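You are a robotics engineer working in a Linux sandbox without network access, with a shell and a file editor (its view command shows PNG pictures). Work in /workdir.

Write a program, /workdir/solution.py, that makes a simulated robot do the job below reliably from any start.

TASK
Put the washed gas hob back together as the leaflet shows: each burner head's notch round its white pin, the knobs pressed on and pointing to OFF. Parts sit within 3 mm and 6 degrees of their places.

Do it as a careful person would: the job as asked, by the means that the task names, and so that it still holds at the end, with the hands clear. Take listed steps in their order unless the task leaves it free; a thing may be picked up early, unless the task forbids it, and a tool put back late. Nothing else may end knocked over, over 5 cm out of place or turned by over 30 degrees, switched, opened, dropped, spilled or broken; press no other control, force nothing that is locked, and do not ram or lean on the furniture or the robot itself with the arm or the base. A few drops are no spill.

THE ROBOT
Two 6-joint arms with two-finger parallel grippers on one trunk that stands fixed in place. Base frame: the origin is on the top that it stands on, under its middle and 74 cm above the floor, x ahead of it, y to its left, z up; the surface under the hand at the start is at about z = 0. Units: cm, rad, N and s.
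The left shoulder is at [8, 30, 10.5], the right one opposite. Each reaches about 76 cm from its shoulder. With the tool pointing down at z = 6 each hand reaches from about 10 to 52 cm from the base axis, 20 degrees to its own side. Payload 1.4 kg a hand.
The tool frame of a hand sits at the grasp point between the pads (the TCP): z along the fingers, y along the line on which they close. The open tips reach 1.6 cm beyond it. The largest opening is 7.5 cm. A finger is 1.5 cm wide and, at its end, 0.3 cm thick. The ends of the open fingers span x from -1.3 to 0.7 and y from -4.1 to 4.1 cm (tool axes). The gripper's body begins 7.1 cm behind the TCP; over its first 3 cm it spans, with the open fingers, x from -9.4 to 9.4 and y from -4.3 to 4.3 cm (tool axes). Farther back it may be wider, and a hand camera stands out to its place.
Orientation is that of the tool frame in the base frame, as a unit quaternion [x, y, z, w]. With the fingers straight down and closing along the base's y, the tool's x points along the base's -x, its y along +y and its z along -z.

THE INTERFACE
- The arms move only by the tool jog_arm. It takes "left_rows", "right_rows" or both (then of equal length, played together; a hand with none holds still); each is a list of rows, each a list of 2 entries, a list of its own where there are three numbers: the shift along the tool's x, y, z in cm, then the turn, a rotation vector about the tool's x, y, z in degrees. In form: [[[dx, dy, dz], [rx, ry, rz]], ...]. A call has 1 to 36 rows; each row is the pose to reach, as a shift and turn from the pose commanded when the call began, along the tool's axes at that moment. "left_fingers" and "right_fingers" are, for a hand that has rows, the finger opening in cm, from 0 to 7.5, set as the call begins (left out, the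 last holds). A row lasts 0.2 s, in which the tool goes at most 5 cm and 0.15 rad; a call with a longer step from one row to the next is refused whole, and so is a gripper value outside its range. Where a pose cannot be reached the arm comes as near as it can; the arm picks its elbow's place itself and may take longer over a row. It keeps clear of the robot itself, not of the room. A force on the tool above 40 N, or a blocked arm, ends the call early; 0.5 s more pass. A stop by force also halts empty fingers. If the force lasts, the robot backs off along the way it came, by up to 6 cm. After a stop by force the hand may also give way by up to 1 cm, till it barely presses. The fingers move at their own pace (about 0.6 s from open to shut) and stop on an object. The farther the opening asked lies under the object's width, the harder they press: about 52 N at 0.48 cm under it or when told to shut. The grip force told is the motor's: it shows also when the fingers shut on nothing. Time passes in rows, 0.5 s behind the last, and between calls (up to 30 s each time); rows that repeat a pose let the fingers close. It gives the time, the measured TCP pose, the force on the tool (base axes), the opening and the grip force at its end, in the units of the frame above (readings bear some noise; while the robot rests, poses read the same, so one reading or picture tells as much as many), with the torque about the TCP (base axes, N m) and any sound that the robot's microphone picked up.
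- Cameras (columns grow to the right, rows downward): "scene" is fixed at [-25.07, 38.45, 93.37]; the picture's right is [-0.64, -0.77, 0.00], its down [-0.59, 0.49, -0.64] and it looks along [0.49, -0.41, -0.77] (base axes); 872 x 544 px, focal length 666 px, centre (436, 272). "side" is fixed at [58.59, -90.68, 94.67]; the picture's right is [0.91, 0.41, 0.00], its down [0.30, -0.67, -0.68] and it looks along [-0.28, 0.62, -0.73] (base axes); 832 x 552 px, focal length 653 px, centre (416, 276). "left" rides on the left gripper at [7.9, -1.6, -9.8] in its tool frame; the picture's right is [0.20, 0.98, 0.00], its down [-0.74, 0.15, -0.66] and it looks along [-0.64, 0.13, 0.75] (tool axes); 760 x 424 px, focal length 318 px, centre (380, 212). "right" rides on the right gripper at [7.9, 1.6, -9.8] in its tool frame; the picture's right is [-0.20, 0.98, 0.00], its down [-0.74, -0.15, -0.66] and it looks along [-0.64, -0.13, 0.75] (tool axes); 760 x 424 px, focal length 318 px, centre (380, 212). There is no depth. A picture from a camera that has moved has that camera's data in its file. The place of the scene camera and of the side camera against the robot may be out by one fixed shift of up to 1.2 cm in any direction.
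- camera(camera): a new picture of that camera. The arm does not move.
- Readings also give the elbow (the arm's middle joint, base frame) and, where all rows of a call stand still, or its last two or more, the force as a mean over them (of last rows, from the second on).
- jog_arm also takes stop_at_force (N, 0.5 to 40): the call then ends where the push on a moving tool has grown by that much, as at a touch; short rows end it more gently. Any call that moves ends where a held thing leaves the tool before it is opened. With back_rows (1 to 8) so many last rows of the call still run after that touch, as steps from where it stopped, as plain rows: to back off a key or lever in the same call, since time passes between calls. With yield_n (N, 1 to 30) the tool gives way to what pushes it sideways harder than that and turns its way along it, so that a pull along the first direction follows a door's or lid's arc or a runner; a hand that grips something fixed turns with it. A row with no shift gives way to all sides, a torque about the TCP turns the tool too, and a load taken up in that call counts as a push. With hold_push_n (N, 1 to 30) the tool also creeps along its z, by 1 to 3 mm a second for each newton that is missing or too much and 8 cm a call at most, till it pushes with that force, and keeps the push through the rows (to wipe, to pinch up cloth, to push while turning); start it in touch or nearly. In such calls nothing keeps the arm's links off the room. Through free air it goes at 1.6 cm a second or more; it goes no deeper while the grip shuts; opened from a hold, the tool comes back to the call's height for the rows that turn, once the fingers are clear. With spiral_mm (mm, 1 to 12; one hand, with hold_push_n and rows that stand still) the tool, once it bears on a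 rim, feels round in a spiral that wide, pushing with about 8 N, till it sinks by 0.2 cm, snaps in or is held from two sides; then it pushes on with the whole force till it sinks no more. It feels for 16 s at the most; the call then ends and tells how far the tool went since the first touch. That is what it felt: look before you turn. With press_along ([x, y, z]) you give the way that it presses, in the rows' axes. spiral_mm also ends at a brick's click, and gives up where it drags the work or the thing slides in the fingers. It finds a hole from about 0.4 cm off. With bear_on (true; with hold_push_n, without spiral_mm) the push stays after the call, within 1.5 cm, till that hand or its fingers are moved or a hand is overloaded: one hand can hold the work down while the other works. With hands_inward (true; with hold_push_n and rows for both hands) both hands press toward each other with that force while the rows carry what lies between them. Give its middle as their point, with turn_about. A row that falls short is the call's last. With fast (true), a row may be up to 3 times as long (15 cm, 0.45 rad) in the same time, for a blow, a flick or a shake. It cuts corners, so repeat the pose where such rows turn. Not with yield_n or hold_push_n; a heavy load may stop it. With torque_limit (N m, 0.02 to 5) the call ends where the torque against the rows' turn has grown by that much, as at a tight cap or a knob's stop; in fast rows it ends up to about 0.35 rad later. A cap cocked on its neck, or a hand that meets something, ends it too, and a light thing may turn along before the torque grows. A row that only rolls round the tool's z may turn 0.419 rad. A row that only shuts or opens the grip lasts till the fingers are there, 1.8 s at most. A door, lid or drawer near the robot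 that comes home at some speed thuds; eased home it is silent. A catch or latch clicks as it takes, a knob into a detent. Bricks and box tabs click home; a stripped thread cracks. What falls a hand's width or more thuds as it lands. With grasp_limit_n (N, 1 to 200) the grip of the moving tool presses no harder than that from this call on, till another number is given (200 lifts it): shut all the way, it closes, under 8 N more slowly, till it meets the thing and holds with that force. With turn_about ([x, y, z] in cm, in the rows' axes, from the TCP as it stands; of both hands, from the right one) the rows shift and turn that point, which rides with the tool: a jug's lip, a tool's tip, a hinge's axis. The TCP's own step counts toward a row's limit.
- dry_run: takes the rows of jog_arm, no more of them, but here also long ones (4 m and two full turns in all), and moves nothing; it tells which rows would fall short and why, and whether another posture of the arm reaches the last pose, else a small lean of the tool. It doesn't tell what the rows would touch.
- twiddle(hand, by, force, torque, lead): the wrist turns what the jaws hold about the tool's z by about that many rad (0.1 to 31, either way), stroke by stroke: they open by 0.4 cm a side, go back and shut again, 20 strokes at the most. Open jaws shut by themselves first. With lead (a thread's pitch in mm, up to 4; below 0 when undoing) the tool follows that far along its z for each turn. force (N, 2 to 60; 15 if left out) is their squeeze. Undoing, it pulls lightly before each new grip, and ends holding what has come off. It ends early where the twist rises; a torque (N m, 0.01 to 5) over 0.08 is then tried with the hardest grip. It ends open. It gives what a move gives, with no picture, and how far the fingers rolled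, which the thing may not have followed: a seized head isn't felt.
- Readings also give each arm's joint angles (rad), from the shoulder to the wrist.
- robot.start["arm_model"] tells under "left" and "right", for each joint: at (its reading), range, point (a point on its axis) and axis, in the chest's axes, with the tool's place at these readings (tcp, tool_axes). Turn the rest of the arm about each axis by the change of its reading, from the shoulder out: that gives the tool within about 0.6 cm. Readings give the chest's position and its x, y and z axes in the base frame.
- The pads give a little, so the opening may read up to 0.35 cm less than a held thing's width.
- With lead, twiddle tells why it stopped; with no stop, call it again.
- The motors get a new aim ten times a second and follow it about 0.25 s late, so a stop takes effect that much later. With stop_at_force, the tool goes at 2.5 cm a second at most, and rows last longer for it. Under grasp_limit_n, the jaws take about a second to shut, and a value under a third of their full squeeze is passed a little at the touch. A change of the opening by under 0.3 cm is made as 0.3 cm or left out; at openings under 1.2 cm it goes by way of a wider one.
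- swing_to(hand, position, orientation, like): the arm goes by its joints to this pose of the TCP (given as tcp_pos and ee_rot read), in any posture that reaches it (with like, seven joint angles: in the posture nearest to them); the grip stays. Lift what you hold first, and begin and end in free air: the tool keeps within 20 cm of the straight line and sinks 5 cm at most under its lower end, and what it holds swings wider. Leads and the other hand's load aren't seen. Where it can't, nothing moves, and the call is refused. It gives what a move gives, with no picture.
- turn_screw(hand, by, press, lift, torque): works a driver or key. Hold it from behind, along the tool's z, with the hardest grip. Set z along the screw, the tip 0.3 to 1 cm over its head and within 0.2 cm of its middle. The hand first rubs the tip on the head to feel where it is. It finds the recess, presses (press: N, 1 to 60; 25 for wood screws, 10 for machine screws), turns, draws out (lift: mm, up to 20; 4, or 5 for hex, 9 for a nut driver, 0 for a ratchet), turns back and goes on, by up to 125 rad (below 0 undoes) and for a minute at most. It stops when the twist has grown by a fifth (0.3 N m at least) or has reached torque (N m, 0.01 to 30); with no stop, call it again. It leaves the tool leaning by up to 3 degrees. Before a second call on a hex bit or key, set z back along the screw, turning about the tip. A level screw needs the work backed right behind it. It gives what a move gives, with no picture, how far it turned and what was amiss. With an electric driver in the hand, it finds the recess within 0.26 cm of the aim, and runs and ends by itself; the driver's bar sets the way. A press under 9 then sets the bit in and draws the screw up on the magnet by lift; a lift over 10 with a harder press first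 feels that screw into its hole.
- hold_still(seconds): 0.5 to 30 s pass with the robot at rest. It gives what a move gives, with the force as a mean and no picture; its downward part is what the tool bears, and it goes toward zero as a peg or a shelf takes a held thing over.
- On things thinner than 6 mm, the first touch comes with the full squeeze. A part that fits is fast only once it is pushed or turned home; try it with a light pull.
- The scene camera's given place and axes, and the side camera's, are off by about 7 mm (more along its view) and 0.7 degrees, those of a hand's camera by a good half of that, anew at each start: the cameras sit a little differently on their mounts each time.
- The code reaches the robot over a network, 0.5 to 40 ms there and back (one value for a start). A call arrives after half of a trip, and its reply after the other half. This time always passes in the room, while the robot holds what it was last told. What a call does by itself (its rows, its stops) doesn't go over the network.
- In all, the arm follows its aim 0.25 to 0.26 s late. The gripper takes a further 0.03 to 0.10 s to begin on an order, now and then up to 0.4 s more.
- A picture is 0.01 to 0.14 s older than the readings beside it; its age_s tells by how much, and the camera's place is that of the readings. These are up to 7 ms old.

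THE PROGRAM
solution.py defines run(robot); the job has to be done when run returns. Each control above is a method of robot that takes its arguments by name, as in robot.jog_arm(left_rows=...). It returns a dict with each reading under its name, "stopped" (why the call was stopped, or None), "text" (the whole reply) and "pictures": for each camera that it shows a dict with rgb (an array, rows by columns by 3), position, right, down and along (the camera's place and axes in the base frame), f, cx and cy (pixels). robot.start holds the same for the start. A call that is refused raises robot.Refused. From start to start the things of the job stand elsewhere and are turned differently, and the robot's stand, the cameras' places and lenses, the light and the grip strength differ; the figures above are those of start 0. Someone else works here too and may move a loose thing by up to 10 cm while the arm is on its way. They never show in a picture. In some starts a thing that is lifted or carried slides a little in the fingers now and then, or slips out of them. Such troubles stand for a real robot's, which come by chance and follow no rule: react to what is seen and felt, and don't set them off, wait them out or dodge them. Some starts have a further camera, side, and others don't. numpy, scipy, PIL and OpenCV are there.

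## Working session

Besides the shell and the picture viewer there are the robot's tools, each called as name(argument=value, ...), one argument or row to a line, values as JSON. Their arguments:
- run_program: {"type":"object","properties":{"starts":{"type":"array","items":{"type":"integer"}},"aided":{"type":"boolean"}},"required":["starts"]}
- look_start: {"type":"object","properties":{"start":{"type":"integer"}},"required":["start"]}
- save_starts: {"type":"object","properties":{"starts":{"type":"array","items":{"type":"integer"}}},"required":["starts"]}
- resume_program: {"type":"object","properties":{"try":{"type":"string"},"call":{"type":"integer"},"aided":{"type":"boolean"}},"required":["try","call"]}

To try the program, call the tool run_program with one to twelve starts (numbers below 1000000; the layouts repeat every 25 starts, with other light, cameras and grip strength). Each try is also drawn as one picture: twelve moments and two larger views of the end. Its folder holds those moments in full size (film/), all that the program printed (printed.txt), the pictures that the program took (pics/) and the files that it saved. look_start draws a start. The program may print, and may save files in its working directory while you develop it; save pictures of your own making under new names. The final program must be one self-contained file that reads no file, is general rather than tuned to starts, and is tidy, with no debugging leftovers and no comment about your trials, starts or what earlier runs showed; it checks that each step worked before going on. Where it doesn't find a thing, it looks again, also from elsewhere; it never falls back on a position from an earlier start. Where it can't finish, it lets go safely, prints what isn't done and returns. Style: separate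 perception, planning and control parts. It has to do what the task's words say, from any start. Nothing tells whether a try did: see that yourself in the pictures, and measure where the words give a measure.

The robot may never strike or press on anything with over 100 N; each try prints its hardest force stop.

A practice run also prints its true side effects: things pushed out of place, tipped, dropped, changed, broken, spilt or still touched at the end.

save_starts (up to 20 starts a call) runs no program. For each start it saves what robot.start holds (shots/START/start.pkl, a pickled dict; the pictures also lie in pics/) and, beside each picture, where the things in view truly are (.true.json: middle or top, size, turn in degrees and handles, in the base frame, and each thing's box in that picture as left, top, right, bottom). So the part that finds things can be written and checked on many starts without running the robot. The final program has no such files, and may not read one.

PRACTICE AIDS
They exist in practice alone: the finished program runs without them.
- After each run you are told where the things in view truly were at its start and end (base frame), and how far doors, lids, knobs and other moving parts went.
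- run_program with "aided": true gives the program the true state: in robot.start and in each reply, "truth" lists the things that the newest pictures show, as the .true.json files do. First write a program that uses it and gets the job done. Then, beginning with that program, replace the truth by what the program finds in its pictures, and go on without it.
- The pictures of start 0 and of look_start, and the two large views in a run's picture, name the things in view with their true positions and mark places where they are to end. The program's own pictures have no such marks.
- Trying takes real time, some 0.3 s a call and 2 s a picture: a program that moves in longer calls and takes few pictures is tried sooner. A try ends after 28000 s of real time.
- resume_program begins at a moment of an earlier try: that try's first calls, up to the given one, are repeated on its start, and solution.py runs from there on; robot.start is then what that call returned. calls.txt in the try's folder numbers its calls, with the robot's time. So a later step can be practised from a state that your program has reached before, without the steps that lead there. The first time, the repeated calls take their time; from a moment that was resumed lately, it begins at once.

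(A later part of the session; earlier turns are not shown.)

```bash
cd /workdir/runs/014_start0; grep -v "^\[[^]]*\]     hob\|^ \|engage" trace.txt | cut -c1-130 | tail -n +4
```

```text
[24 c19 p7 t18] === serve the large burner's spill ring
[36 c31 p11 t38]   watch spill ring sc 0.81 n 117 sur 1.1 (37.87 -49.06 -0.02 | 0.1 0.3 0.0) in tool (2.88 0.87 10.04 | -
[36 c31 p11 t38] pick right cost 0.9 lean 15 at [-0.01 -5.78  1.95] open 2.2
[40 c34 p12 t40] comb right sri(34,8)0.82 she(19,-32)0.77 lca(21,-23)0.76 sca(64,-42)0.59 psu(57,24)0.85 kkn(49,4)0.82 kkn(64,-47)
[40 c34 p12 t40] MISHAP in watch the spill ring isn't where it was
[40 c34 p12 t40] === serve the large burner's spill ring
[44 c37 p13 t47]   watch spill ring sc 0.78 n 128 sur 1.8 (34.53 8.49 0.13 | 0.4 -0.1 0.0) in tool (1.24 0.46 10.28 | 7
[44 c37 p13 t47] pick right cost 1.2 lean 20 at [-0.04  5.78  1.97] open 2.2
[46 c40 p14 t49]   watch spill ring sc 0.76 n 131 sur 1.7 (34.48 8.49 0.09 | 0.5 0.1 -0.0) in tool (1.48 -5.68 5.93 | 1
[49 c42 p15 t54]   watch spill ring sc 0.72 n 127 sur 1.9 (34.61 8.34 0.06 | 0.5 0.0 -0.2) in tool (1.31 -6.05 3.64 | 1
[52 c44 p16 t59]   watch spill ring sc 0.68 n 123 sur 1.1 (34.54 8.34 0.07 | 0.5 0.0 -0.1) in tool (0.57 -5.78 1.88 | 1
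[56 c47 p17 t62]     measure sc 0.65 n 112 sur 2.6 (0.39 0.02 0.05 | -0.5 -0.3 0.0)
[56 c47 p17 t62]   held vs plan (0.39 0.08 0.07 | -0.4 -0.3 0.0) width 0.34
[56 c47 p17 t62] insert the small burner's spill ring
[60 c50 p18 t66]     measure sc 0.71 n 112 sur 0.2 (-0.01 0.02 -0.01 | 0.3 0.3 0.0)
[60 c50 p18 t66]   gauge (0.02 0.64 3.91 | 1.0 1.4 1.2) F [3.6 0.  0.9] lag [-0.3   0.37 -0.43]
[65 c52 p19 t71]     measure sc 0.70 n 112 sur 0.1 (-0.01 0.00 0.01 | 0.0 0.1 -0.0)
[65 c52 p19 t71]   gauge (-0.29 0.10 3.94 | 0.6 1.1 0.1) F [ 0.6  0.8 -0.6] lag [-0.11  0.01 -0.16]
[69 c54 p20 t76]     measure sc 0.69 n 112 sur 0.0 (-0.00 0.00 0.00 | 0.0 -0.1 -0.0)
[69 c54 p20 t76]   gauge (-0.16 -0.11 4.19 | 0.2 0.5 -0.1) F [ 0.1  0.  -0.9] lag [-0.05 -0.05 -0.04]
[71 c55 p21 t76]     measure sc 0.69 n 112 sur 0.0 (0.00 -0.00 -0.00 | -0.0 -0.0 -0.0)
[71 c55 p21 t76]   gauge (-0.16 -0.11 4.19 | 0.2 0.5 -0.1) F [ 0.1  0.  -0.9] lag [-0.05 -0.05 -0.04]
[76 c57 p22 t83]     measure sc 0.51 n 112 sur 0.1 (0.01 0.00 0.00 | -0.0 0.3 0.0)
[76 c57 p22 t83]   gauge (-0.17 -0.05 1.06 | 0.0 0.4 -0.2) F [ 0.3 -0.3  0.3] lag [-0.05 -0.02  0.02]
[80 c59 p23 t87]     measure sc 0.48 n 112 sur 0.1 (0.00 -0.01 -0.01 | -0.0 -0.1 -0.0)
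[81 c59 p23 t87]   gauge (-0.01 0.05 0.96 | 0.1 0.1 0.1) F [2.5 0.5 0.1] lag [-0.03 -0.02  0.  ]
[86 c61 p24 t93]     measure sc 0.52 n 112 sur 0.4 (0.02 -0.03 0.00 | -0.5 -0.4 -0.0)
[86 c61 p24 t93]   gauge (0.06 -0.10 0.06 | -1.0 -0.9 -0.1) F [-1.4 -0.5 -0.8] lag [ 0.06 -0.01  0.29]
[91 c65 p25 t100]     measure sc 0.75 n 91 sur 0.3 (-0.08 -0.02 -0.04 | 0.0 0.0 -0.0)
[91 c65 p25 t100] CONFIRMED the small burner's spill ring (-0.08 -0.02 -0.04 | 0.0 0.0 -0.0)
[91 c65 p25 t100] === serve the large burner's spill ring
[94 c68 p26 t103]   watch spill ring sc 0.78 n 134 sur 1.4 (41.92 -57.00 -0.01 | -0.3 0.2 0.0) in tool (0.11 -1.09 11.08 | 
[94 c68 p26 t103] pick right cost 1.1 lean 20 at [-0.04  5.78  1.97] open 2.2
[96 c71 p27 t106]   watch spill ring sc 0.77 n 131 sur 1.3 (42.08 -56.81 -0.00 | -0.2 0.0 0.1) in tool (1.74 -5.29 6.05 | -
[98 c73 p28 t110]   watch spill ring sc 0.74 n 127 sur 0.7 (42.00 -56.88 -0.00 | -0.3 0.0 -0.0) in tool (1.30 -5.80 3.56 | -
[101 c75 p29 t115]   watch spill ring sc 0.70 n 122 sur 1.0 (41.94 -56.92 -0.00 | -0.4 0.1 -0.1) in tool (0.53 -5.87 1.88 | 0
[104 c78 p30 t118]     measure sc 0.65 n 113 sur 2.7 (0.35 0.16 -0.13 | 1.1 -0.3 0.0)
[104 c78 p30 t118]   held vs plan (0.46 0.13 -0.12 | 1.1 -0.5 0.2) width 0.21
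[104 c78 p30 t118] insert the large burner's spill ring
[110 c81 p31 t123]     measure sc 0.70 n 113 sur 0.5 (-0.03 0.05 -0.00 | 0.7 0.4 0.0)
[110 c81 p31 t123]   gauge (-0.55 0.25 4.10 | 1.5 1.2 0.3) F [-2.7 -1.7 -1.5] lag [-0.48 -0.27 -0.15]
[114 c83 p32 t128]     measure sc 0.69 n 113 sur 0.0 (-0.00 0.00 -0.00 | 0.1 -0.0 0.0)
[114 c83 p32 t128]   gauge (-0.22 0.12 4.06 | 0.4 0.6 0.2) F [-0.1 -0.6 -1.2] lag [-0.1  -0.07 -0.1 ]
[119 c85 p33 t132]     measure sc 0.68 n 113 sur 0.0 (-0.00 0.00 0.00 | 0.1 0.0 0.0)
[119 c85 p33 t132]   gauge (-0.23 0.09 4.18 | 0.4 0.7 0.0) F [-0.9 -0.3 -1. ] lag [-0.11 -0.06 -0.03]
[121 c86 p34 t132]     measure sc 0.68 n 113 sur 0.0 (-0.00 0.00 0.00 | -0.0 0.0 0.0)
[121 c86 p34 t132]   gauge (-0.23 0.09 4.19 | 0.4 0.7 0.0) F [-0.9 -0.3 -1. ] lag [-0.11 -0.06 -0.03]
[126 c88 p35 t139]     measure sc 0.43 n 113 sur 0.5 (0.05 -0.04 -0.02 | -0.5 -0.3 -0.0)
[127 c88 p35 t139]   gauge (-0.06 0.07 1.03 | -0.6 -0.2 0.2) F [-2.1 -1.4 -3.3] lag [-0.09 -0.03 -0.04]
[131 c90 p36 t144]     measure sc 0.43 n 113 sur 0.1 (0.01 -0.01 -0.01 | -0.1 -0.0 -0.0)
[131 c90 p36 t144]   gauge (0.01 0.09 0.88 | 0.2 0.1 0.4) F [ 0.  -0.1 -1.3] lag [-0.05 -0.04 -0.03]
[136 c92 p37 t148]     measure sc 0.43 n 113 sur 0.3 (-0.03 0.01 0.02 | 0.2 0.0 -0.0)
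[136 c92 p37 t148]   gauge (-0.19 -0.04 0.97 | 0.3 0.3 -0.1) F [-0.7 -0.6 -1.1] lag [-0.07 -0.06  0.  ]
[140 c94 p38 t152]     measure sc 0.44 n 113 sur 0.2 (0.03 -0.01 -0.02 | -0.2 -0.0 0.0)
[140 c94 p38 t152]   gauge (-0.04 0.06 1.02 | -0.3 0.1 -0.2) F [-2.  -0.6 -1.9] lag [-0.06 -0.05  0.04]
[148 c97 p39 t161]     measure sc 0.56 n 113 sur 0.1 (-0.00 -0.01 0.01 | -0.1 -0.0 -0.0)
[149 c97 p39 t161]   gauge (0.02 0.03 -0.05 | -0.3 -0.1 0.3) F [ 0.2  1.  -0.3] lag [-0.03  0.04  0.2 ]
[156 c101 p40 t168]     measure sc 0.72 n 98 sur 0.4 (-0.08 0.11 -0.02 | 0.2 -0.2 0.0)
[156 c101 p40 t168] CONFIRMED the large burner's spill ring (-0.08 0.11 -0.02 | 0.2 -0.2 0.0)
[156 c101 p40 t168] === serve the large burner head
[160 c104 p41 t172]   watch large burner head sc 0.87 n 175 sur 0.6 (21.85 -14.59 0.06 | 0.2 0.1 7.7) in tool (2.16 -0.00 8.70 | 7
[160 c104 p41 t172] pick right cost 3.2 lean 15 at [ 0.01 -0.    2.75] open 7.5
[164 c107 p42 t178]   watch large burner head sc 0.91 n 169 sur 1.8 (21.98 -14.70 0.04 | 0.0 0.4 7.5) in tool (1.92 -0.04 6.98 | 1
[167 c109 p43 t183]   watch large burner head sc 0.91 n 169 sur 1.5 (21.96 -14.66 0.05 | 0.0 0.6 7.5) in tool (1.10 -0.20 4.34 | 1
[170 c111 p44 t188]   watch large burner head sc 0.88 n 165 sur 1.5 (21.92 -14.61 0.05 | 0.0 0.7 7.7) in tool (0.66 -0.10 2.78 | 1
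[173 c113 p45 t192]   watch large burner head sc 0.89 n 162 sur 1.2 (21.98 -14.64 0.04 | -0.0 0.7 7.6) in tool (0.69 -0.13 2.69 | 
[176 c116 p46 t195]     measure sc 0.91 n 155 sur 0.7 (-0.05 0.06 -0.06 | 0.2 0.1 -0.3)
[176 c116 p46 t195]   held vs plan (-0.03 0.06 -0.03 | 0.1 0.1 -0.5) width 5.66
[176 c116 p46 t195] insert the large burner head
[188 c121 p47 t206]     measure sc 0.93 n 155 sur 0.2 (0.02 -0.02 0.02 | 0.0 0.0 -0.0)
[188 c121 p47 t206]   gauge (0.74 0.02 2.55 | -0.3 -1.1 0.7) F [-4.1 -0.8 -2.1] lag [-0.5  -0.1  -0.05]
[193 c123 p48 t210]     measure sc 0.93 n 155 sur 0.0 (0.00 -0.00 0.00 | -0.0 -0.0 -0.0)
[193 c123 p48 t210]   gauge (-0.01 0.15 2.26 | 0.2 -0.7 0.2) F [-0.8 -0.1 -1.4] lag [ 0.01 -0.03 -0.13]
[198 c125 p49 t214]     measure sc 0.92 n 155 sur 0.0 (-0.00 0.00 -0.00 | 0.0 -0.0 -0.0)
[198 c125 p49 t214]   gauge (0.06 0.09 2.40 | 0.1 -0.6 -0.1) F [-1.6  0.1 -2. ] lag [ 0.01 -0.04 -0.06]
[200 c126 p50 t214]     measure sc 0.92 n 155 sur 0.0 (0.00 0.00 0.00 | -0.0 -0.0 0.0)
[200 c126 p50 t214]   gauge (0.06 0.09 2.40 | 0.1 -0.6 -0.1) F [-1.6  0.1 -2. ] lag [ 0.02 -0.04 -0.04]
[205 c128 p51 t220]     measure sc 0.94 n 155 sur 0.0 (-0.00 0.00 -0.00 | 0.0 0.0 -0.0)
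[205 c128 p51 t220]   gauge (-0.02 0.03 1.64 | -0.0 0.0 0.1) F [-0.6 -0.7 -1.9] lag [ 0.04 -0.03  0.05]
[211 c130 p52 t226]     measure sc 0.93 n 155 sur 0.1 (-0.01 0.01 -0.01 | 0.0 0.1 -0.0)
[212 c130 p52 t226]   gauge (-0.08 0.00 0.03 | -0.2 0.4 0.1) F [4.  3.  3.2] lag [0.03 0.02 0.35]
[218 c134 p53 t233]     measure sc 0.94 n 169 sur 0.1 (0.02 0.03 0.00 | 0.1 -0.1 0.2)
[218 c134 p53 t233] CONFIRMED the large burner head (0.02 0.03 0.00 | 0.1 -0.1 0.2)
[218 c134 p53 t233] === serve the small burner head
[223 c137 p54 t237]   watch small burner head sc 0.90 n 178 sur 0.4 (19.38 -31.36 0.08 | -0.3 -0.2 -144.6) in tool (2.05 0.17 8.96
[223 c137 p54 t237] pick right cost 1.0 lean 10 at [-0.02 -0.    2.72] open 6.6
[226 c140 p55 t243]   watch small burner head sc 0.93 n 168 sur 0.7 (19.34 -31.35 0.08 | -0.4 -0.1 -144.5) in tool (1.12 0.22 6.84
[229 c142 p56 t248]   watch small burner head sc 0.92 n 165 sur 0.7 (19.37 -31.35 0.09 | -0.5 -0.0 -144.6) in tool (0.75 -0.07 4.4
[232 c144 p57 t253]   watch small burner head sc 0.93 n 163 sur 0.7 (19.41 -31.35 0.10 | -0.5 0.0 -144.6) in tool (0.49 0.01 2.71 
[235 c147 p58 t256]     measure sc 0.93 n 147 sur 0.3 (-0.02 0.03 0.01 | -0.0 -0.1 0.1)
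[235 c147 p58 t256]   held vs plan (0.00 0.02 -0.03 | 0.0 -0.0 -0.2) width 4.47
[235 c147 p58 t256] insert the small burner head
[239 c150 p59 t259]     measure sc 0.93 n 147 sur 0.1 (-0.01 -0.00 -0.01 | -0.0 0.0 0.0)
[240 c150 p59 t259]   gauge (0.46 0.22 2.50 | -0.2 -0.3 0.1) F [-6.8  0.4 -3.1] lag [-0.39 -0.19 -0.15]
[245 c152 p60 t264]     measure sc 0.93 n 148 sur 0.1 (0.01 0.00 0.00 | 0.0 -0.0 -0.0)
[245 c152 p60 t264]   gauge (0.02 0.12 2.36 | 0.1 -0.5 -0.2) F [ 1.2  1.2 -0.8] lag [-0.01 -0.06 -0.1 ]
[247 c153 p61 t264]     measure sc 0.93 n 148 sur 0.0 (0.00 0.00 0.00 | 0.0 -0.0 0.0)
[247 c153 p61 t264]   gauge (0.02 0.12 2.36 | 0.1 -0.5 -0.2) F [ 1.2  1.2 -0.8] lag [-0.01 -0.06 -0.1 ]
[252 c155 p62 t270]     measure sc 0.93 n 147 sur 0.1 (-0.01 -0.00 -0.00 | -0.1 0.1 0.1)
[252 c155 p62 t270]   gauge (-0.04 0.02 1.47 | 0.0 -0.1 0.0) F [-3.6  0.1 -2.1] lag [ 0.03 -0.04  0.03]
[258 c157 p63 t276]     measure sc 0.94 n 147 sur 0.0 (0.00 0.00 0.00 | 0.0 0.0 0.0)
[258 c157 p63 t276]   gauge (-0.04 0.05 0.01 | 0.0 0.2 0.1) F [-0.5  0.6  0.3] lag [ 0.04 -0.08  0.3 ]
[265 c161 p64 t283]     measure sc 0.94 n 168 sur 0.3 (-0.03 0.08 0.02 | 0.1 0.1 -0.1)
[265 c161 p64 t283] CONFIRMED the small burner head (-0.03 0.08 0.02 | 0.1 0.1 -0.1)
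[265 c161 p64 t283] === serve the large burner cap
[268 c164 p65 t286]   watch large burner cap sc 0.80 n 85 sur 0.3 (21.02 -23.03 0.01 | -0.1 0.0 0.0) in tool (1.73 0.29 8.97 | -2
[268 c164 p65 t286] pick right cost 1.3 lean 20 at [-0.04  0.    1.97] open 7.5
[270 c167 p66 t288]   watch large burner cap sc 0.78 n 86 sur 1.1 (20.99 -22.94 0.03 | -0.2 0.1 0.0) in tool (2.07 -0.02 5.82 | -
[273 c169 p67 t293]   watch large burner cap sc 0.79 n 86 sur 0.9 (21.02 -22.96 0.02 | -0.3 0.2 0.0) in tool (1.29 -0.06 3.62 | -
[276 c171 p68 t298]   watch large burner cap sc 0.74 n 86 sur 0.8 (21.06 -22.93 0.03 | -0.3 0.1 0.0) in tool (0.62 0.11 1.83 | -4
[279 c174 p69 t301]     measure sc 0.80 n 73 sur 1.0 (-0.02 -0.14 -0.04 | -0.4 0.1 -0.0)
[279 c174 p69 t301]   held vs plan (0.04 -0.04 0.01 | -0.4 0.0 0.0) width 5.67
[279 c174 p69 t301] insert the large burner cap
[283 c177 p70 t304]     measure sc 0.80 n 73 sur 0.3 (-0.01 0.02 0.02 | 0.4 -0.1 0.0)
[284 c177 p70 t304]   gauge (-0.79 0.28 1.88 | 0.2 1.5 -0.2) F [-2.8 -0.5 -1.1] lag [-0.73 -0.18 -0.09]
[287 c179 p71 t309]     measure sc 0.82 n 74 sur 0.1 (-0.02 0.00 0.01 | 0.0 0.1 -0.0)
[288 c179 p71 t309]   gauge (-0.23 -0.03 1.61 | 0.1 1.2 0.1) F [ 0.5 -0.2 -1.1] lag [-0.07 -0.06 -0.13]
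[291 c181 p72 t313]     measure sc 0.77 n 74 sur 0.0 (-0.00 0.00 0.00 | 0.0 0.0 0.0)
[292 c181 p72 t313]   gauge (-0.15 -0.08 1.72 | 0.1 0.6 -0.0) F [ 0.2 -1.2 -2. ] lag [-0.07 -0.08 -0.11]
[296 c183 p73 t317]     measure sc 0.78 n 74 sur 0.1 (-0.01 0.00 0.00 | 0.0 0.0 -0.0)
[297 c183 p73 t317]   gauge (-0.17 0.02 1.77 | 0.0 0.6 -0.0) F [ 1.5  2.2 -0.8] lag [-0.06 -0.08 -0.09]
[298 c184 p74 t317]     measure sc 0.78 n 74 sur 0.0 (-0.00 -0.00 0.00 | -0.0 0.0 -0.0)
[298 c184 p74 t317]   gauge (-0.17 0.02 1.77 | 0.0 0.6 -0.0) F [ 1.5  2.2 -0.8] lag [-0.06 -0.09 -0.09]
[303 c186 p75 t322]     measure sc 0.67 n 74 sur 0.1 (0.01 -0.00 -0.01 | 0.1 -0.0 0.0)
[303 c186 p75 t322]   gauge (-0.14 -0.03 1.05 | 0.0 0.1 0.2) F [-1.6 -0.6 -2.5] lag [-0.04 -0.02  0.07]
[307 c188 p76 t326]     measure sc 0.69 n 74 sur 0.0 (0.00 -0.00 -0.00 | 0.0 -0.0 -0.0)
[308 c188 p76 t326]   gauge (-0.00 -0.02 1.04 | -0.1 -0.1 0.0) F [-2.1 -0.7 -3.1] lag [-0.02 -0.06  0.05]
[313 c190 p77 t332]     measure sc 0.72 n 73 sur 0.3 (0.04 -0.00 -0.03 | -0.1 -0.4 0.0)
[314 c190 p77 t332]   gauge (0.11 0.01 0.20 | -0.0 -1.0 0.2) F [ 0.4 -0.6 -0.9] lag [0.06 0.04 0.51]
[316 c192 p78 t333]     measure sc 0.67 n 74 sur 0.3 (-0.03 0.00 0.02 | 0.0 0.2 -0.0)
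[317 c192 p78 t333]   gauge (0.02 0.02 0.78 | -0.0 -0.5 0.2) F [-3.7 -0.6 -4.3] lag [-0.05 -0.04 -0.18]
[322 c194 p79 t339]     measure sc 0.71 n 73 sur 0.2 (0.02 -0.00 -0.01 | 0.0 -0.2 0.0)
[323 c194 p79 t339]   gauge (0.10 -0.06 0.21 | 0.4 -1.0 -0.1) F [0.6 1.  1.4] lag [0.03 0.08 0.51]
[326 c196 p80 t341]     measure sc 0.65 n 73 sur 0.0 (0.01 -0.00 0.00 | -0.0 0.0 -0.0)
[326 c196 p80 t341]   gauge (0.03 -0.05 0.62 | 0.3 -0.5 0.0) F [-2.4 -1.3 -2.5] lag [-0.05 -0.05 -0.32]
[331 c198 p81 t345]     measure sc 0.70 n 74 sur 0.2 (-0.02 0.00 0.02 | 0.0 0.3 -0.0)
[331 c198 p81 t345]   gauge (-0.15 -0.03 0.98 | -0.0 0.5 0.1) F [-1.8 -0.5 -2.7] lag [-0.05 -0.07  0.01]
[335 c200 p82 t349]     measure sc 0.67 n 74 sur 0.1 (-0.01 0.00 0.00 | -0.0 -0.0 0.0)
[336 c200 p82 t349]   gauge (0.02 -0.06 0.97 | -0.1 -0.0 0.1) F [ 0.7  0.1 -1.9] lag [-0.   -0.02  0.01]
[341 c202 p83 t355]     measure sc 0.78 n 73 sur 0.3 (0.03 -0.00 -0.03 | 0.0 -0.2 0.0)
[342 c202 p83 t355]   gauge (0.09 0.02 0.01 | -0.1 -0.8 -0.0) F [-0.6 -0.6 -0.9] lag [0.04 0.05 0.32]
[351 c206 p84 t362]     measure sc 0.73 n 83 sur 0.2 (-0.01 0.04 -0.01 | 0.3 -0.4 0.0)
[351 c206 p84 t362] CONFIRMED the large burner cap (-0.01 0.04 -0.01 | 0.3 -0.4 0.0)
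[351 c206 p84 t362] === serve the small burner cap
[354 c209 p85 t366]   watch small burner cap sc 0.77 n 88 sur 2.4 (19.42 19.79 0.24 | 0.6 0.0 0.0) in tool (1.18 -0.09 9.95 | 9
[354 c209 p85 t366] pick right cost 1.6 lean 30 at [-0.27  0.    1.98] open 6.6
[356 c212 p86 t368]   watch small burner cap sc 0.80 n 87 sur 3.5 (19.42 19.79 0.33 | 0.8 -0.0 0.0) in tool (2.08 0.17 5.56 | 89
[360 c214 p87 t373]   watch small burner cap sc 0.78 n 88 sur 3.5 (19.50 19.73 0.33 | 0.8 -0.0 -0.1) in tool (1.60 -0.17 3.50 | 8
[363 c216 p88 t378]   watch small burner cap sc 0.70 n 87 sur 3.1 (19.49 19.74 0.30 | 0.9 -0.0 -0.0) in tool (0.57 0.06 1.96 | 88
[367 c218 p89 t382]   watch small burner cap sc 0.69 n 87 sur 3.0 (19.45 19.73 0.31 | 0.9 -0.0 -0.0) in tool (0.75 -0.01 1.90 | 8
[371 c221 p90 t385]     measure sc 0.92 n 73 sur 0.4 (0.05 -0.03 -0.01 | 0.2 -0.3 -0.0)
[371 c221 p90 t385]   held vs plan (-0.02 -0.01 -0.02 | 0.1 -0.1 -0.2) width 4.42
[371 c221 p90 t385] insert the small burner cap
[381 c225 p91 t391]     measure sc 0.74 n 73 sur 0.7 (0.06 0.01 -0.07 | 0.5 0.7 0.0)
[381 c225 p91 t391]   gauge (-0.26 0.40 1.66 | 0.1 2.3 0.8) F [2.2 1.1 0.6] lag [-0.15  0.37 -0.28]
[388 c227 p92 t395]     measure sc 0.80 n 73 sur 0.2 (-0.02 -0.02 0.01 | -0.4 0.1 -0.0)
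[388 c227 p92 t395]   gauge (-0.28 -0.15 1.74 | -0.8 0.9 0.0) F [-0.2  0.7 -0.7] lag [-0.12 -0.   -0.09]
[394 c229 p93 t399]     measure sc 0.83 n 73 sur 0.1 (-0.00 -0.00 0.00 | -0.1 0.0 -0.0)
[394 c229 p93 t399]   gauge (-0.18 -0.09 1.79 | -0.2 0.6 0.1) F [-0.5 -0.4 -2.1] lag [-0.06 -0.   -0.05]
[396 c230 p94 t399]     measure sc 0.82 n 73 sur 0.1 (-0.01 0.00 0.00 | 0.1 0.0 0.0)
[396 c230 p94 t399]   gauge (-0.19 -0.09 1.80 | -0.2 0.7 0.1) F [-0.5 -0.4 -2.1] lag [-0.05 -0.   -0.05]
[403 c232 p95 t404]     measure sc 0.73 n 73 sur 0.3 (0.03 0.01 -0.01 | 0.3 -0.1 0.0)
[403 c232 p95 t404]   gauge (0.15 -0.10 0.96 | 0.0 -0.1 -0.1) F [ 1.2  0.1 -0.7] lag [-0.   -0.06  0.  ]
[410 c234 p96 t409]     measure sc 0.74 n 73 sur 0.1 (0.00 -0.01 0.00 | -0.2 -0.2 -0.0)
[410 c234 p96 t409]   gauge (-0.01 -0.10 0.96 | -0.1 -0.1 -0.1) F [-1.2 -0.2 -2.1] lag [-0.    0.01  0.02]
[417 c236 p97 t413]     measure sc 0.74 n 73 sur 0.2 (0.02 0.00 -0.01 | 0.1 -0.0 0.0)
[417 c236 p97 t413]   gauge (-0.04 0.02 0.93 | 0.1 -0.2 0.1) F [-0.7  0.2 -0.6] lag [-0.03  0.02 -0.02]
[427 c238 p98 t418]     measure sc 0.64 n 73 sur 0.3 (-0.03 0.02 0.00 | 0.2 0.3 0.0)
[427 c238 p98 t418]   gauge (0.14 0.06 0.07 | 0.3 -0.2 0.1) F [-1.8 -0.2 -0.3] lag [0.16 0.02 0.36]
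[438 c242 p99 t426]     measure sc 0.74 n 80 sur 0.4 (0.11 -0.01 -0.05 | -0.2 0.0 0.0)
[438 c242 p99 t426] CONFIRMED the small burner cap (0.11 -0.01 -0.05 | -0.2 0.0 0.0)
[438 c242 p99 t426] === serve the large burner's pan support
[461 c256 p103 t444]   watch pan support sc 0.86 n 181 sur 2.6 (57.24 24.51 -0.18 | 0.2 0.0 22.3) in tool (2.22 1.47 10.32 | -
[461 c256 p103 t444] pick left cost 2.8 lean 40 at [ 3.69 -0.    6.3 ] open 2.8
[467 c259 p104 t449] comb left sca(64,-42)0.59 kkn(49,4)0.82 kkn(64,-47)0.56 psu(16,-63)0.83 kkn(15,-39)0.84
[467 c259 p104 t449] MISHAP in watch the pan support isn't where it was
[467 c259 p104 t449] === serve the large burner's pan support
[477 c264 p105 t456] comb right sca(64,-42)0.59 kkn(49,4)0.82 kkn(64,-47)0.56 kkn(15,-39)0.84
[477 c264 p105 t456] MISHAP in watch the pan support isn't where it was
[477 c264 p105 t456] === serve the large burner's pan support
[483 c267 p106 t461] comb right sca(64,-42)0.59 kkn(49,4)0.82 kkn(64,-47)0.56 kkn(15,-39)0.84 psu(16,-63)0.85
[490 c270 p107 t465]   watch pan support sc 0.79 n 209 sur 2.6 (15.63 -63.53 0.24 | -0.2 0.9 49.4) in tool (-0.70 -0.02 9.80 | 
[490 c270 p107 t465] pick right cost 1.2 lean 25 at [ 3.36 -0.    6.33] open 2.8
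[496 c273 p108 t472]   watch pan support sc 0.86 n 181 sur 2.3 (15.61 -63.51 0.23 | -0.4 0.5 49.5) in tool (1.11 -0.30 10.79 | 
[501 c275 p109 t476]   watch pan support sc 0.85 n 195 sur 1.8 (15.66 -63.46 0.24 | -0.4 0.4 49.5) in tool (0.38 0.06 8.89 | -1
[505 c277 p110 t481]   watch pan support sc 0.84 n 186 sur 1.7 (15.65 -63.47 0.23 | -0.4 0.5 49.5) in tool (-0.35 0.04 7.22 | -
[510 c280 p111 t484]     measure sc 0.84 n 168 sur 0.4 (0.04 -0.02 -0.03 | 0.0 0.0 -0.0)
[510 c280 p111 t484]   held vs plan (-0.01 0.02 -0.06 | 0.1 0.1 0.0) width 0.78
[510 c280 p111 t484] insert the small burner's pan support
[517 c283 p112 t489]     measure sc 0.78 n 168 sur 0.1 (-0.01 0.00 -0.00 | 0.0 -0.1 -0.0)
[517 c283 p112 t489]   gauge (1.13 0.80 4.58 | 1.5 -3.7 0.2) F [-3.2 -1.4 -5.9] lag [-0.94  0.14 -0.99]
[524 c285 p113 t493]     measure sc 0.78 n 168 sur 0.0 (-0.00 -0.00 0.00 | -0.0 -0.0 -0.0)
[524 c285 p113 t493]   gauge (1.02 0.53 4.28 | 2.1 -3.3 0.3) F [-1.  -1.3 -4.6] lag [-0.26  0.11 -0.49]
[531 c287 p114 t498]     measure sc 0.80 n 168 sur 0.1 (0.01 -0.00 -0.00 | -0.0 0.1 0.1)
[531 c287 p114 t498]   gauge (0.57 0.27 5.06 | 1.1 -1.6 0.3) F [-2.   0.  -5.7] lag [-0.13  0.04 -0.23]
[537 c289 p115 t502]     measure sc 0.79 n 168 sur 0.0 (-0.00 -0.00 -0.00 | 0.0 -0.0 0.0)
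[537 c289 p115 t502]   gauge (0.21 0.22 5.43 | 0.6 -0.7 0.2) F [-1.8 -1.5 -6.8] lag [-0.18 -0.01 -0.14]
[543 c291 p116 t507]     measure sc 0.79 n 168 sur 0.0 (-0.00 -0.00 -0.00 | -0.0 -0.0 -0.0)
[544 c291 p116 t507]   gauge (0.17 0.16 5.62 | 0.4 -0.6 0.0) F [-0.1 -0.3 -4.2] lag [-0.13 -0.02 -0.05]
[545 c292 p117 t507]     measure sc 0.79 n 168 sur 0.0 (0.00 -0.00 -0.00 | -0.0 -0.0 -0.0)
[546 c292 p117 t507]   gauge (0.16 0.16 5.61 | 0.4 -0.6 0.0) F [-0.1 -0.3 -4.2] lag [-0.13 -0.02 -0.05]
[555 c294 p118 t514]     measure sc 0.76 n 168 sur 0.0 (0.00 0.00 -0.00 | 0.0 -0.0 0.0)
[556 c294 p118 t514]   gauge (0.20 0.18 2.22 | 0.2 -0.5 -0.2) F [-2.8  0.2 -6. ] lag [-0.12  0.02  0.01]
[561 c296 p119 t518]     measure sc 0.77 n 168 sur 0.0 (-0.00 0.00 0.00 | -0.0 0.0 -0.0)
[562 c296 p119 t518]   gauge (0.12 0.04 2.15 | 0.3 -0.4 0.2) F [ 1.1  0.3 -3.4] lag [-0.11 -0.01  0.  ]
[567 c298 p120 t522]     measure sc 0.76 n 168 sur 0.0 (-0.00 -0.00 -0.00 | -0.0 -0.0 0.0)
[567 c298 p120 t522]   gauge (0.16 0.14 2.19 | 0.3 -0.4 0.1) F [ 0.6  0.7 -3.9] lag [-0.18 -0.05  0.01]
[574 c300 p121 t526]     measure sc 0.76 n 168 sur 0.0 (-0.00 0.00 -0.00 | 0.0 -0.0 -0.0)
[574 c300 p121 t526]   gauge (0.10 0.19 2.13 | 0.5 -0.3 0.2) F [ 0.2 -0.2 -4.3] lag [-0.11 -0.02 -0.  ]
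[589 c303 p122 t536]     measure sc 0.64 n 168 sur 0.1 (0.02 0.01 -0.00 | 0.1 -0.0 -0.0)
[589 c303 p122 t536]   gauge (-0.03 0.15 -0.01 | 0.1 0.2 -0.1) F [ 0.4 -0.8 -3.8] lag [-0.05 -0.05  0.26]
[598 c307 p123 t544]     measure sc 0.77 n 125 sur 0.6 (-0.03 0.16 -0.02 | 0.1 -0.1 0.4)
[598 c307 p123 t544] CONFIRMED the small burner's pan support (-0.03 0.16 -0.02 | 0.1 -0.1 0.4)
[598 c307 p123 t544] === serve the large burner's pan support
[603 c310 p124 t548] comb right sca(64,-42)0.59 kkn(49,4)0.82 kkn(64,-47)0.56 kkn(15,-39)0.84
[606 c313 p125 t551] comb right sca(64,-42)0.59 kkn(49,4)0.82 kkn(64,-47)0.56 kkn(15,-39)0.84
[612 c316 p126 t554] comb right sca(64,-42)0.59 kkn(64,-47)0.56 kkn(15,-39)0.84 psu(57,25)0.80 kkn(49,4)0.90
[620 c321 p127 t563]   watch pan support sc 0.81 n 203 sur 1.7 (57.11 24.23 -0.16 | 0.3 0.1 21.7) in tool (1.31 -0.88 9.89 | -
[620 c321 p127 t563] pick left cost 2.8 lean 40 at [ 3.69 -0.    6.3 ] open 2.8
[623 c324 p128 t565] comb left sca(64,-42)0.59 kkn(64,-47)0.56 kkn(15,-39)0.84 kkn(49,4)0.90
[623 c324 p128 t565] MISHAP in watch the pan support isn't where it was
[623 c324 p128 t565] === serve the large burner's pan support
[629 c327 p129 t569] comb left sca(64,-42)0.59 kkn(64,-47)0.56 kkn(15,-39)0.84 kkn(49,4)0.90 psu(57,25)0.85
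[633 c330 p130 t574]   watch pan support sc 0.83 n 216 sur 1.6 (57.29 24.54 -0.12 | 0.3 0.1 22.4) in tool (0.95 0.04 10.17 | -
[633 c330 p130 t574] pick left cost 2.8 lean 40 at [ 3.69 -0.    6.3 ] open 2.8
[636 c333 p131 t576] comb left sca(64,-42)0.59 kkn(64,-47)0.56 kkn(15,-39)0.84 kkn(49,4)0.90
[636 c333 p131 t576] MISHAP in watch the pan support isn't where it was
[636 c333 p131 t576] === serve the large burner's pan support
[641 c336 p132 t579] comb left sca(64,-42)0.59 kkn(64,-47)0.56 kkn(15,-39)0.84 kkn(49,4)0.90 psu(57,24)0.84
[644 c339 p133 t582]   watch pan support sc 0.82 n 212 sur 1.6 (57.31 24.49 -0.12 | 0.3 0.1 22.2) in tool (0.78 0.06 10.17 | -
[644 c339 p133 t582] pick left cost 2.8 lean 40 at [ 3.69 -0.    6.3 ] open 2.8
[646 c342 p134 t584]   watch pan support sc 0.88 n 164 sur 2.3 (57.22 24.24 -0.15 | 0.1 0.1 21.9) in tool (3.77 -0.35 9.92 | -
[652 c344 p135 t589] comb left sca(64,-42)0.59 kkn(64,-47)0.56 kkn(15,-39)0.84 kkn(49,4)0.90
[652 c344 p135 t589] MISHAP in watch the pan support isn't where it was
[652 c344 p135 t589] === serve the large burner's pan support
[659 c347 p136 t593] comb left sca(64,-42)0.59 kkn(64,-47)0.56 kkn(15,-39)0.84 kkn(49,4)0.90 psu(57,25)0.87
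[664 c350 p137 t598]   watch pan support sc 0.85 n 214 sur 1.6 (57.29 24.57 -0.12 | 0.3 0.2 22.4) in tool (0.75 -0.25 10.01 | 
[664 c350 p137 t598] pick left cost 2.8 lean 40 at [ 3.69 -0.    6.3 ] open 2.8
[667 c353 p138 t600] comb left sca(64,-42)0.59 kkn(64,-47)0.56 kkn(15,-39)0.84 kkn(49,4)0.90
[667 c353 p138 t600] MISHAP in watch the pan support isn't where it was
[667 c353 p138 t600] === serve the large burner's pan support
[672 c356 p139 t604] comb left sca(64,-42)0.59 kkn(64,-47)0.56 kkn(15,-39)0.84 kkn(49,4)0.90 psu(57,24)0.85
[675 c359 p140 t606]   watch pan support sc 0.81 n 203 sur 1.4 (57.26 24.56 -0.09 | 0.1 0.1 22.1) in tool (0.84 0.34 10.06 | -
[675 c359 p140 t606] pick left cost 2.8 lean 40 at [ 3.69 -0.    6.3 ] open 2.8
[679 c362 p141 t608] comb left sca(64,-42)0.59 kkn(64,-47)0.56 kkn(15,-39)0.84 kkn(49,4)0.90
[679 c362 p141 t608] MISHAP in watch the pan support isn't where it was
[679 c362 p141 t608] === serve the large burner's pan support
[682 c365 p142 t612] comb left sca(64,-42)0.59 kkn(64,-47)0.56 kkn(15,-39)0.84 kkn(49,4)0.90 psu(57,24)0.84
[686 c368 p143 t614]   watch pan support sc 0.81 n 211 sur 1.3 (57.25 24.54 -0.10 | 0.2 0.2 22.2) in tool (0.68 0.01 9.96 | -2
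[686 c368 p143 t614] pick left cost 2.8 lean 40 at [ 3.69 -0.    6.3 ] open 2.8
[689 c371 p144 t616]   watch pan support sc 0.88 n 164 sur 0.8 (57.22 24.24 -0.11 | -0.0 -0.0 21.9) in tool (3.70 -0.30 9.84 | -
[696 c373 p145 t622] comb left sca(64,-42)0.59 kkn(64,-47)0.56 kkn(15,-39)0.84 kkn(49,4)0.90
[696 c373 p145 t622] MISHAP in watch the pan support isn't where it was
[696 c373 p145 t622] === serve the large burner's pan support
[702 c376 p146 t626] comb left sca(64,-42)0.59 kkn(64,-47)0.56 kkn(15,-39)0.84 kkn(49,4)0.90 psu(57,24)0.86
[706 c379 p147 t631]   watch pan support sc 0.83 n 214 sur 1.3 (57.27 24.53 -0.11 | 0.2 0.1 22.4) in tool (0.94 0.11 9.97 | -4
[706 c379 p147 t631] pick left cost 2.8 lean 40 at [ 3.69 -0.    6.3 ] open 2.8
[709 c382 p148 t633] comb left sca(64,-42)0.59 kkn(64,-47)0.56 kkn(15,-39)0.84 kkn(49,4)0.90
[709 c382 p148 t633] MISHAP in watch the pan support isn't where it was
[709 c382 p148 t633] === serve the left knob
[713 c385 p149 t637]   watch knob sc 0.90 n 76 sur 0.5 (48.98 3.96 0.02 | -0.1 -0.1 -90.8) in tool (1.63 -0.48 9.63 | 8
[713 c385 p149 t637] pick left cost 5.6 lean 40 at [-0.49  0.    3.1 ] open 3.1
[717 c388 p150 t640]   watch knob sc 0.78 n 81 sur 1.6 (49.07 4.11 0.04 | -0.3 0.1 -90.4) in tool (4.55 0.10 5.78 | -0
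[720 c390 p151 t645]   watch knob sc 0.79 n 82 sur 1.5 (48.98 3.94 0.06 | -0.4 0.0 -90.3) in tool (2.80 -0.15 4.09 | -
[724 c392 p152 t650]   watch knob sc 0.76 n 79 sur 1.0 (49.08 4.09 0.01 | -0.3 0.1 -90.3) in tool (1.90 -0.01 2.70 | 0
[727 c394 p153 t654]   watch knob sc 0.77 n 81 sur 0.7 (49.04 4.01 0.03 | -0.4 0.1 -90.3) in tool (1.62 -0.04 2.61 | 0
[731 c397 p154 t657]     measure sc 0.74 n 67 sur 1.2 (-0.09 0.02 -0.06 | -0.7 -1.5 -1.9)
[731 c397 p154 t657]   held vs plan (-0.02 -0.03 0.08 | -0.6 -1.7 -2.0) width 1.11
[731 c397 p154 t657] insert the left knob
[739 c401 p155 t662]     measure sc 0.57 n 65 sur 0.8 (-0.01 0.00 -0.02 | -0.5 0.8 1.7)
[740 c401 p155 t662]   gauge (0.14 0.31 2.63 | -0.2 1.7 1.5) F [-1.4  7.3 -2.8] lag [0.13 0.1  0.33]
[746 c403 p156 t668]     measure sc 0.62 n 67 sur 0.4 (0.04 -0.01 -0.02 | -0.2 -0.0 0.5)
[747 c403 p156 t668]   gauge (0.06 -0.00 2.96 | -0.2 0.2 0.3) F [-1.9  8.1 -3.7] lag [0.13 0.03 0.08]
[749 c404 p157 t668]     measure sc 0.63 n 67 sur 0.3 (0.03 -0.00 -0.01 | 0.1 -0.4 0.2)
[750 c404 p157 t668]   gauge (0.09 -0.01 2.96 | -0.1 -0.1 0.5) F [-1.9  8.1 -3.7] lag [ 0.08 -0.    0.1 ]
[755 c406 p158 t674]     measure sc 0.65 n 68 sur 0.4 (-0.04 0.02 0.02 | 0.7 0.2 -0.1)
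[756 c406 p158 t674]   gauge (0.08 -0.09 1.47 | 0.9 0.3 -0.1) F [ 1.   0.5 -0.1] lag [ 0.11 -0.02 -0.07]
[762 c408 p159 t679]     measure sc 0.62 n 67 sur 0.3 (-0.01 0.01 -0.01 | 0.2 0.3 0.6)
[763 c408 p159 t679]   gauge (0.03 0.09 1.56 | 0.4 0.4 0.4) F [ 0.1 -1.6  0.2] lag [ 0.09  0.05 -0.02]
[771 c410 p160 t684]     measure sc 0.62 n 67 sur 0.1 (-0.01 -0.00 0.01 | 0.0 -0.0 -0.1)
[772 c410 p160 t684]   gauge (-0.03 0.05 1.79 | 0.3 0.1 -0.3) F [-0.2 -1.  -0.1] lag [0.11 0.02 0.06]
[781 c412 p161 t690]     measure sc 0.66 n 67 sur 0.2 (-0.03 0.00 0.01 | -0.1 0.0 0.3)
[781 c412 p161 t690]   gauge (0.03 -0.02 0.32 | -0.7 -0.0 0.1) F [-1.4  2.7 -0.4] lag [ 0.06 -0.02  0.6 ]
[786 c414 p162 t692]     measure sc 0.61 n 68 sur 0.3 (0.03 -0.00 -0.01 | 0.2 -0.1 -0.5)
[786 c414 p162 t692]   gauge (0.06 -0.07 1.89 | -0.8 -0.2 -0.5) F [-0.9  4.4 -2.2] lag [0.04 0.01 0.12]
[793 c416 p163 t697]     measure sc 0.63 n 67 sur 0.2 (0.01 -0.00 -0.01 | -0.1 -0.0 0.3)
[793 c416 p163 t697]   gauge (0.12 0.01 1.90 | -0.3 0.0 0.2) F [-0.8  1.3 -1.7] lag [0.11 0.01 0.11]
[799 c418 p164 t702]     measure sc 0.64 n 67 sur 0.1 (-0.01 0.00 0.01 | 0.0 -0.1 -0.1)
[800 c418 p164 t702]   gauge (0.21 0.13 1.78 | 0.2 0.1 0.1) F [-0.7  0.8  0.4] lag [0.15 0.04 0.04]
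[806 c420 p165 t706]     measure sc 0.64 n 68 sur 0.6 (0.02 0.01 0.01 | 0.5 -0.5 -1.2)
[806 c420 p165 t706]   gauge (0.23 -0.11 2.01 | 0.4 -0.6 -1.3) F [ 1.2 -3.3  1. ] lag [ 0.14 -0.03  0.16]
[814 c422 p166 t711]     measure sc 0.59 n 67 sur 0.7 (-0.01 -0.00 -0.01 | -0.7 0.5 1.6)
[814 c422 p166 t711]   gauge (0.15 0.05 2.01 | -0.6 0.5 1.5) F [-0.2  4.1 -0.5] lag [0.17 0.04 0.13]
[826 c425 p167 t720]     measure sc 0.66 n 67 sur 0.3 (-0.03 0.01 0.01 | 0.3 0.0 -0.1)
[827 c425 p167 t720]   gauge (0.03 -0.02 0.30 | -0.3 -0.5 -0.3) F [0.2 1.9 1.3] lag [0.1  0.01 0.58]
[830 c427 p168 t723]     measure sc 0.65 n 68 sur 0.7 (0.02 0.00 0.02 | 0.8 -0.6 -1.5)
[831 c427 p168 t723]   gauge (0.05 -0.05 1.79 | 0.2 -1.2 -1.8) F [-3.5 10.2 -3.5] lag [ 0.03 -0.01  0.06]
[837 c429 p169 t727]     measure sc 0.59 n 67 sur 0.8 (0.01 -0.00 -0.03 | -0.9 0.7 1.4)
[838 c429 p169 t727]   gauge (0.23 0.02 2.03 | -1.2 0.5 1.6) F [-1.7  5.7 -2.4] lag [0.16 0.03 0.14]
[843 c431 p170 t732]     measure sc 0.63 n 67 sur 0.2 (-0.02 0.00 0.01 | 0.4 -0.1 0.1)
[844 c431 p170 t732]   gauge (0.15 0.09 1.70 | 0.4 -0.0 0.1) F [-1.   3.8 -2.2] lag [0.12 0.03 0.01]
[849 c433 p171 t737]     measure sc 0.63 n 67 sur 0.4 (-0.01 0.00 0.01 | 0.3 -0.2 -0.9)
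[850 c433 p171 t737]   gauge (0.17 -0.07 1.63 | 0.4 -0.1 -0.9) F [ 0.3 -0.2  0.2] lag [ 0.17 -0.01 -0.  ]
[855 c435 p172 t741]     measure sc 0.64 n 67 sur 0.4 (-0.00 -0.00 -0.01 | -0.4 0.4 0.6)
[855 c435 p172 t741]   gauge (0.14 0.07 1.82 | -0.2 0.5 0.5) F [ 0.   1.3 -2.5] lag [0.13 0.03 0.06]
[864 c438 p173 t751]     measure sc 0.67 n 67 sur 0.2 (-0.02 0.00 0.00 | -0.1 -0.1 0.2)
[865 c438 p173 t751]   gauge (0.01 -0.04 0.31 | -0.5 -0.6 -0.1) F [-0.4 -0.4  1.3] lag [0.11 0.04 0.58]
[867 c439 p173 t753] MISHAP in insert the left knob doesn't go home
[867 c439 p173 t753] Traceback (most recent call last):
<run_path>.Mishap: the left knob doesn't go home

[867 c439 p173 t753] end
```

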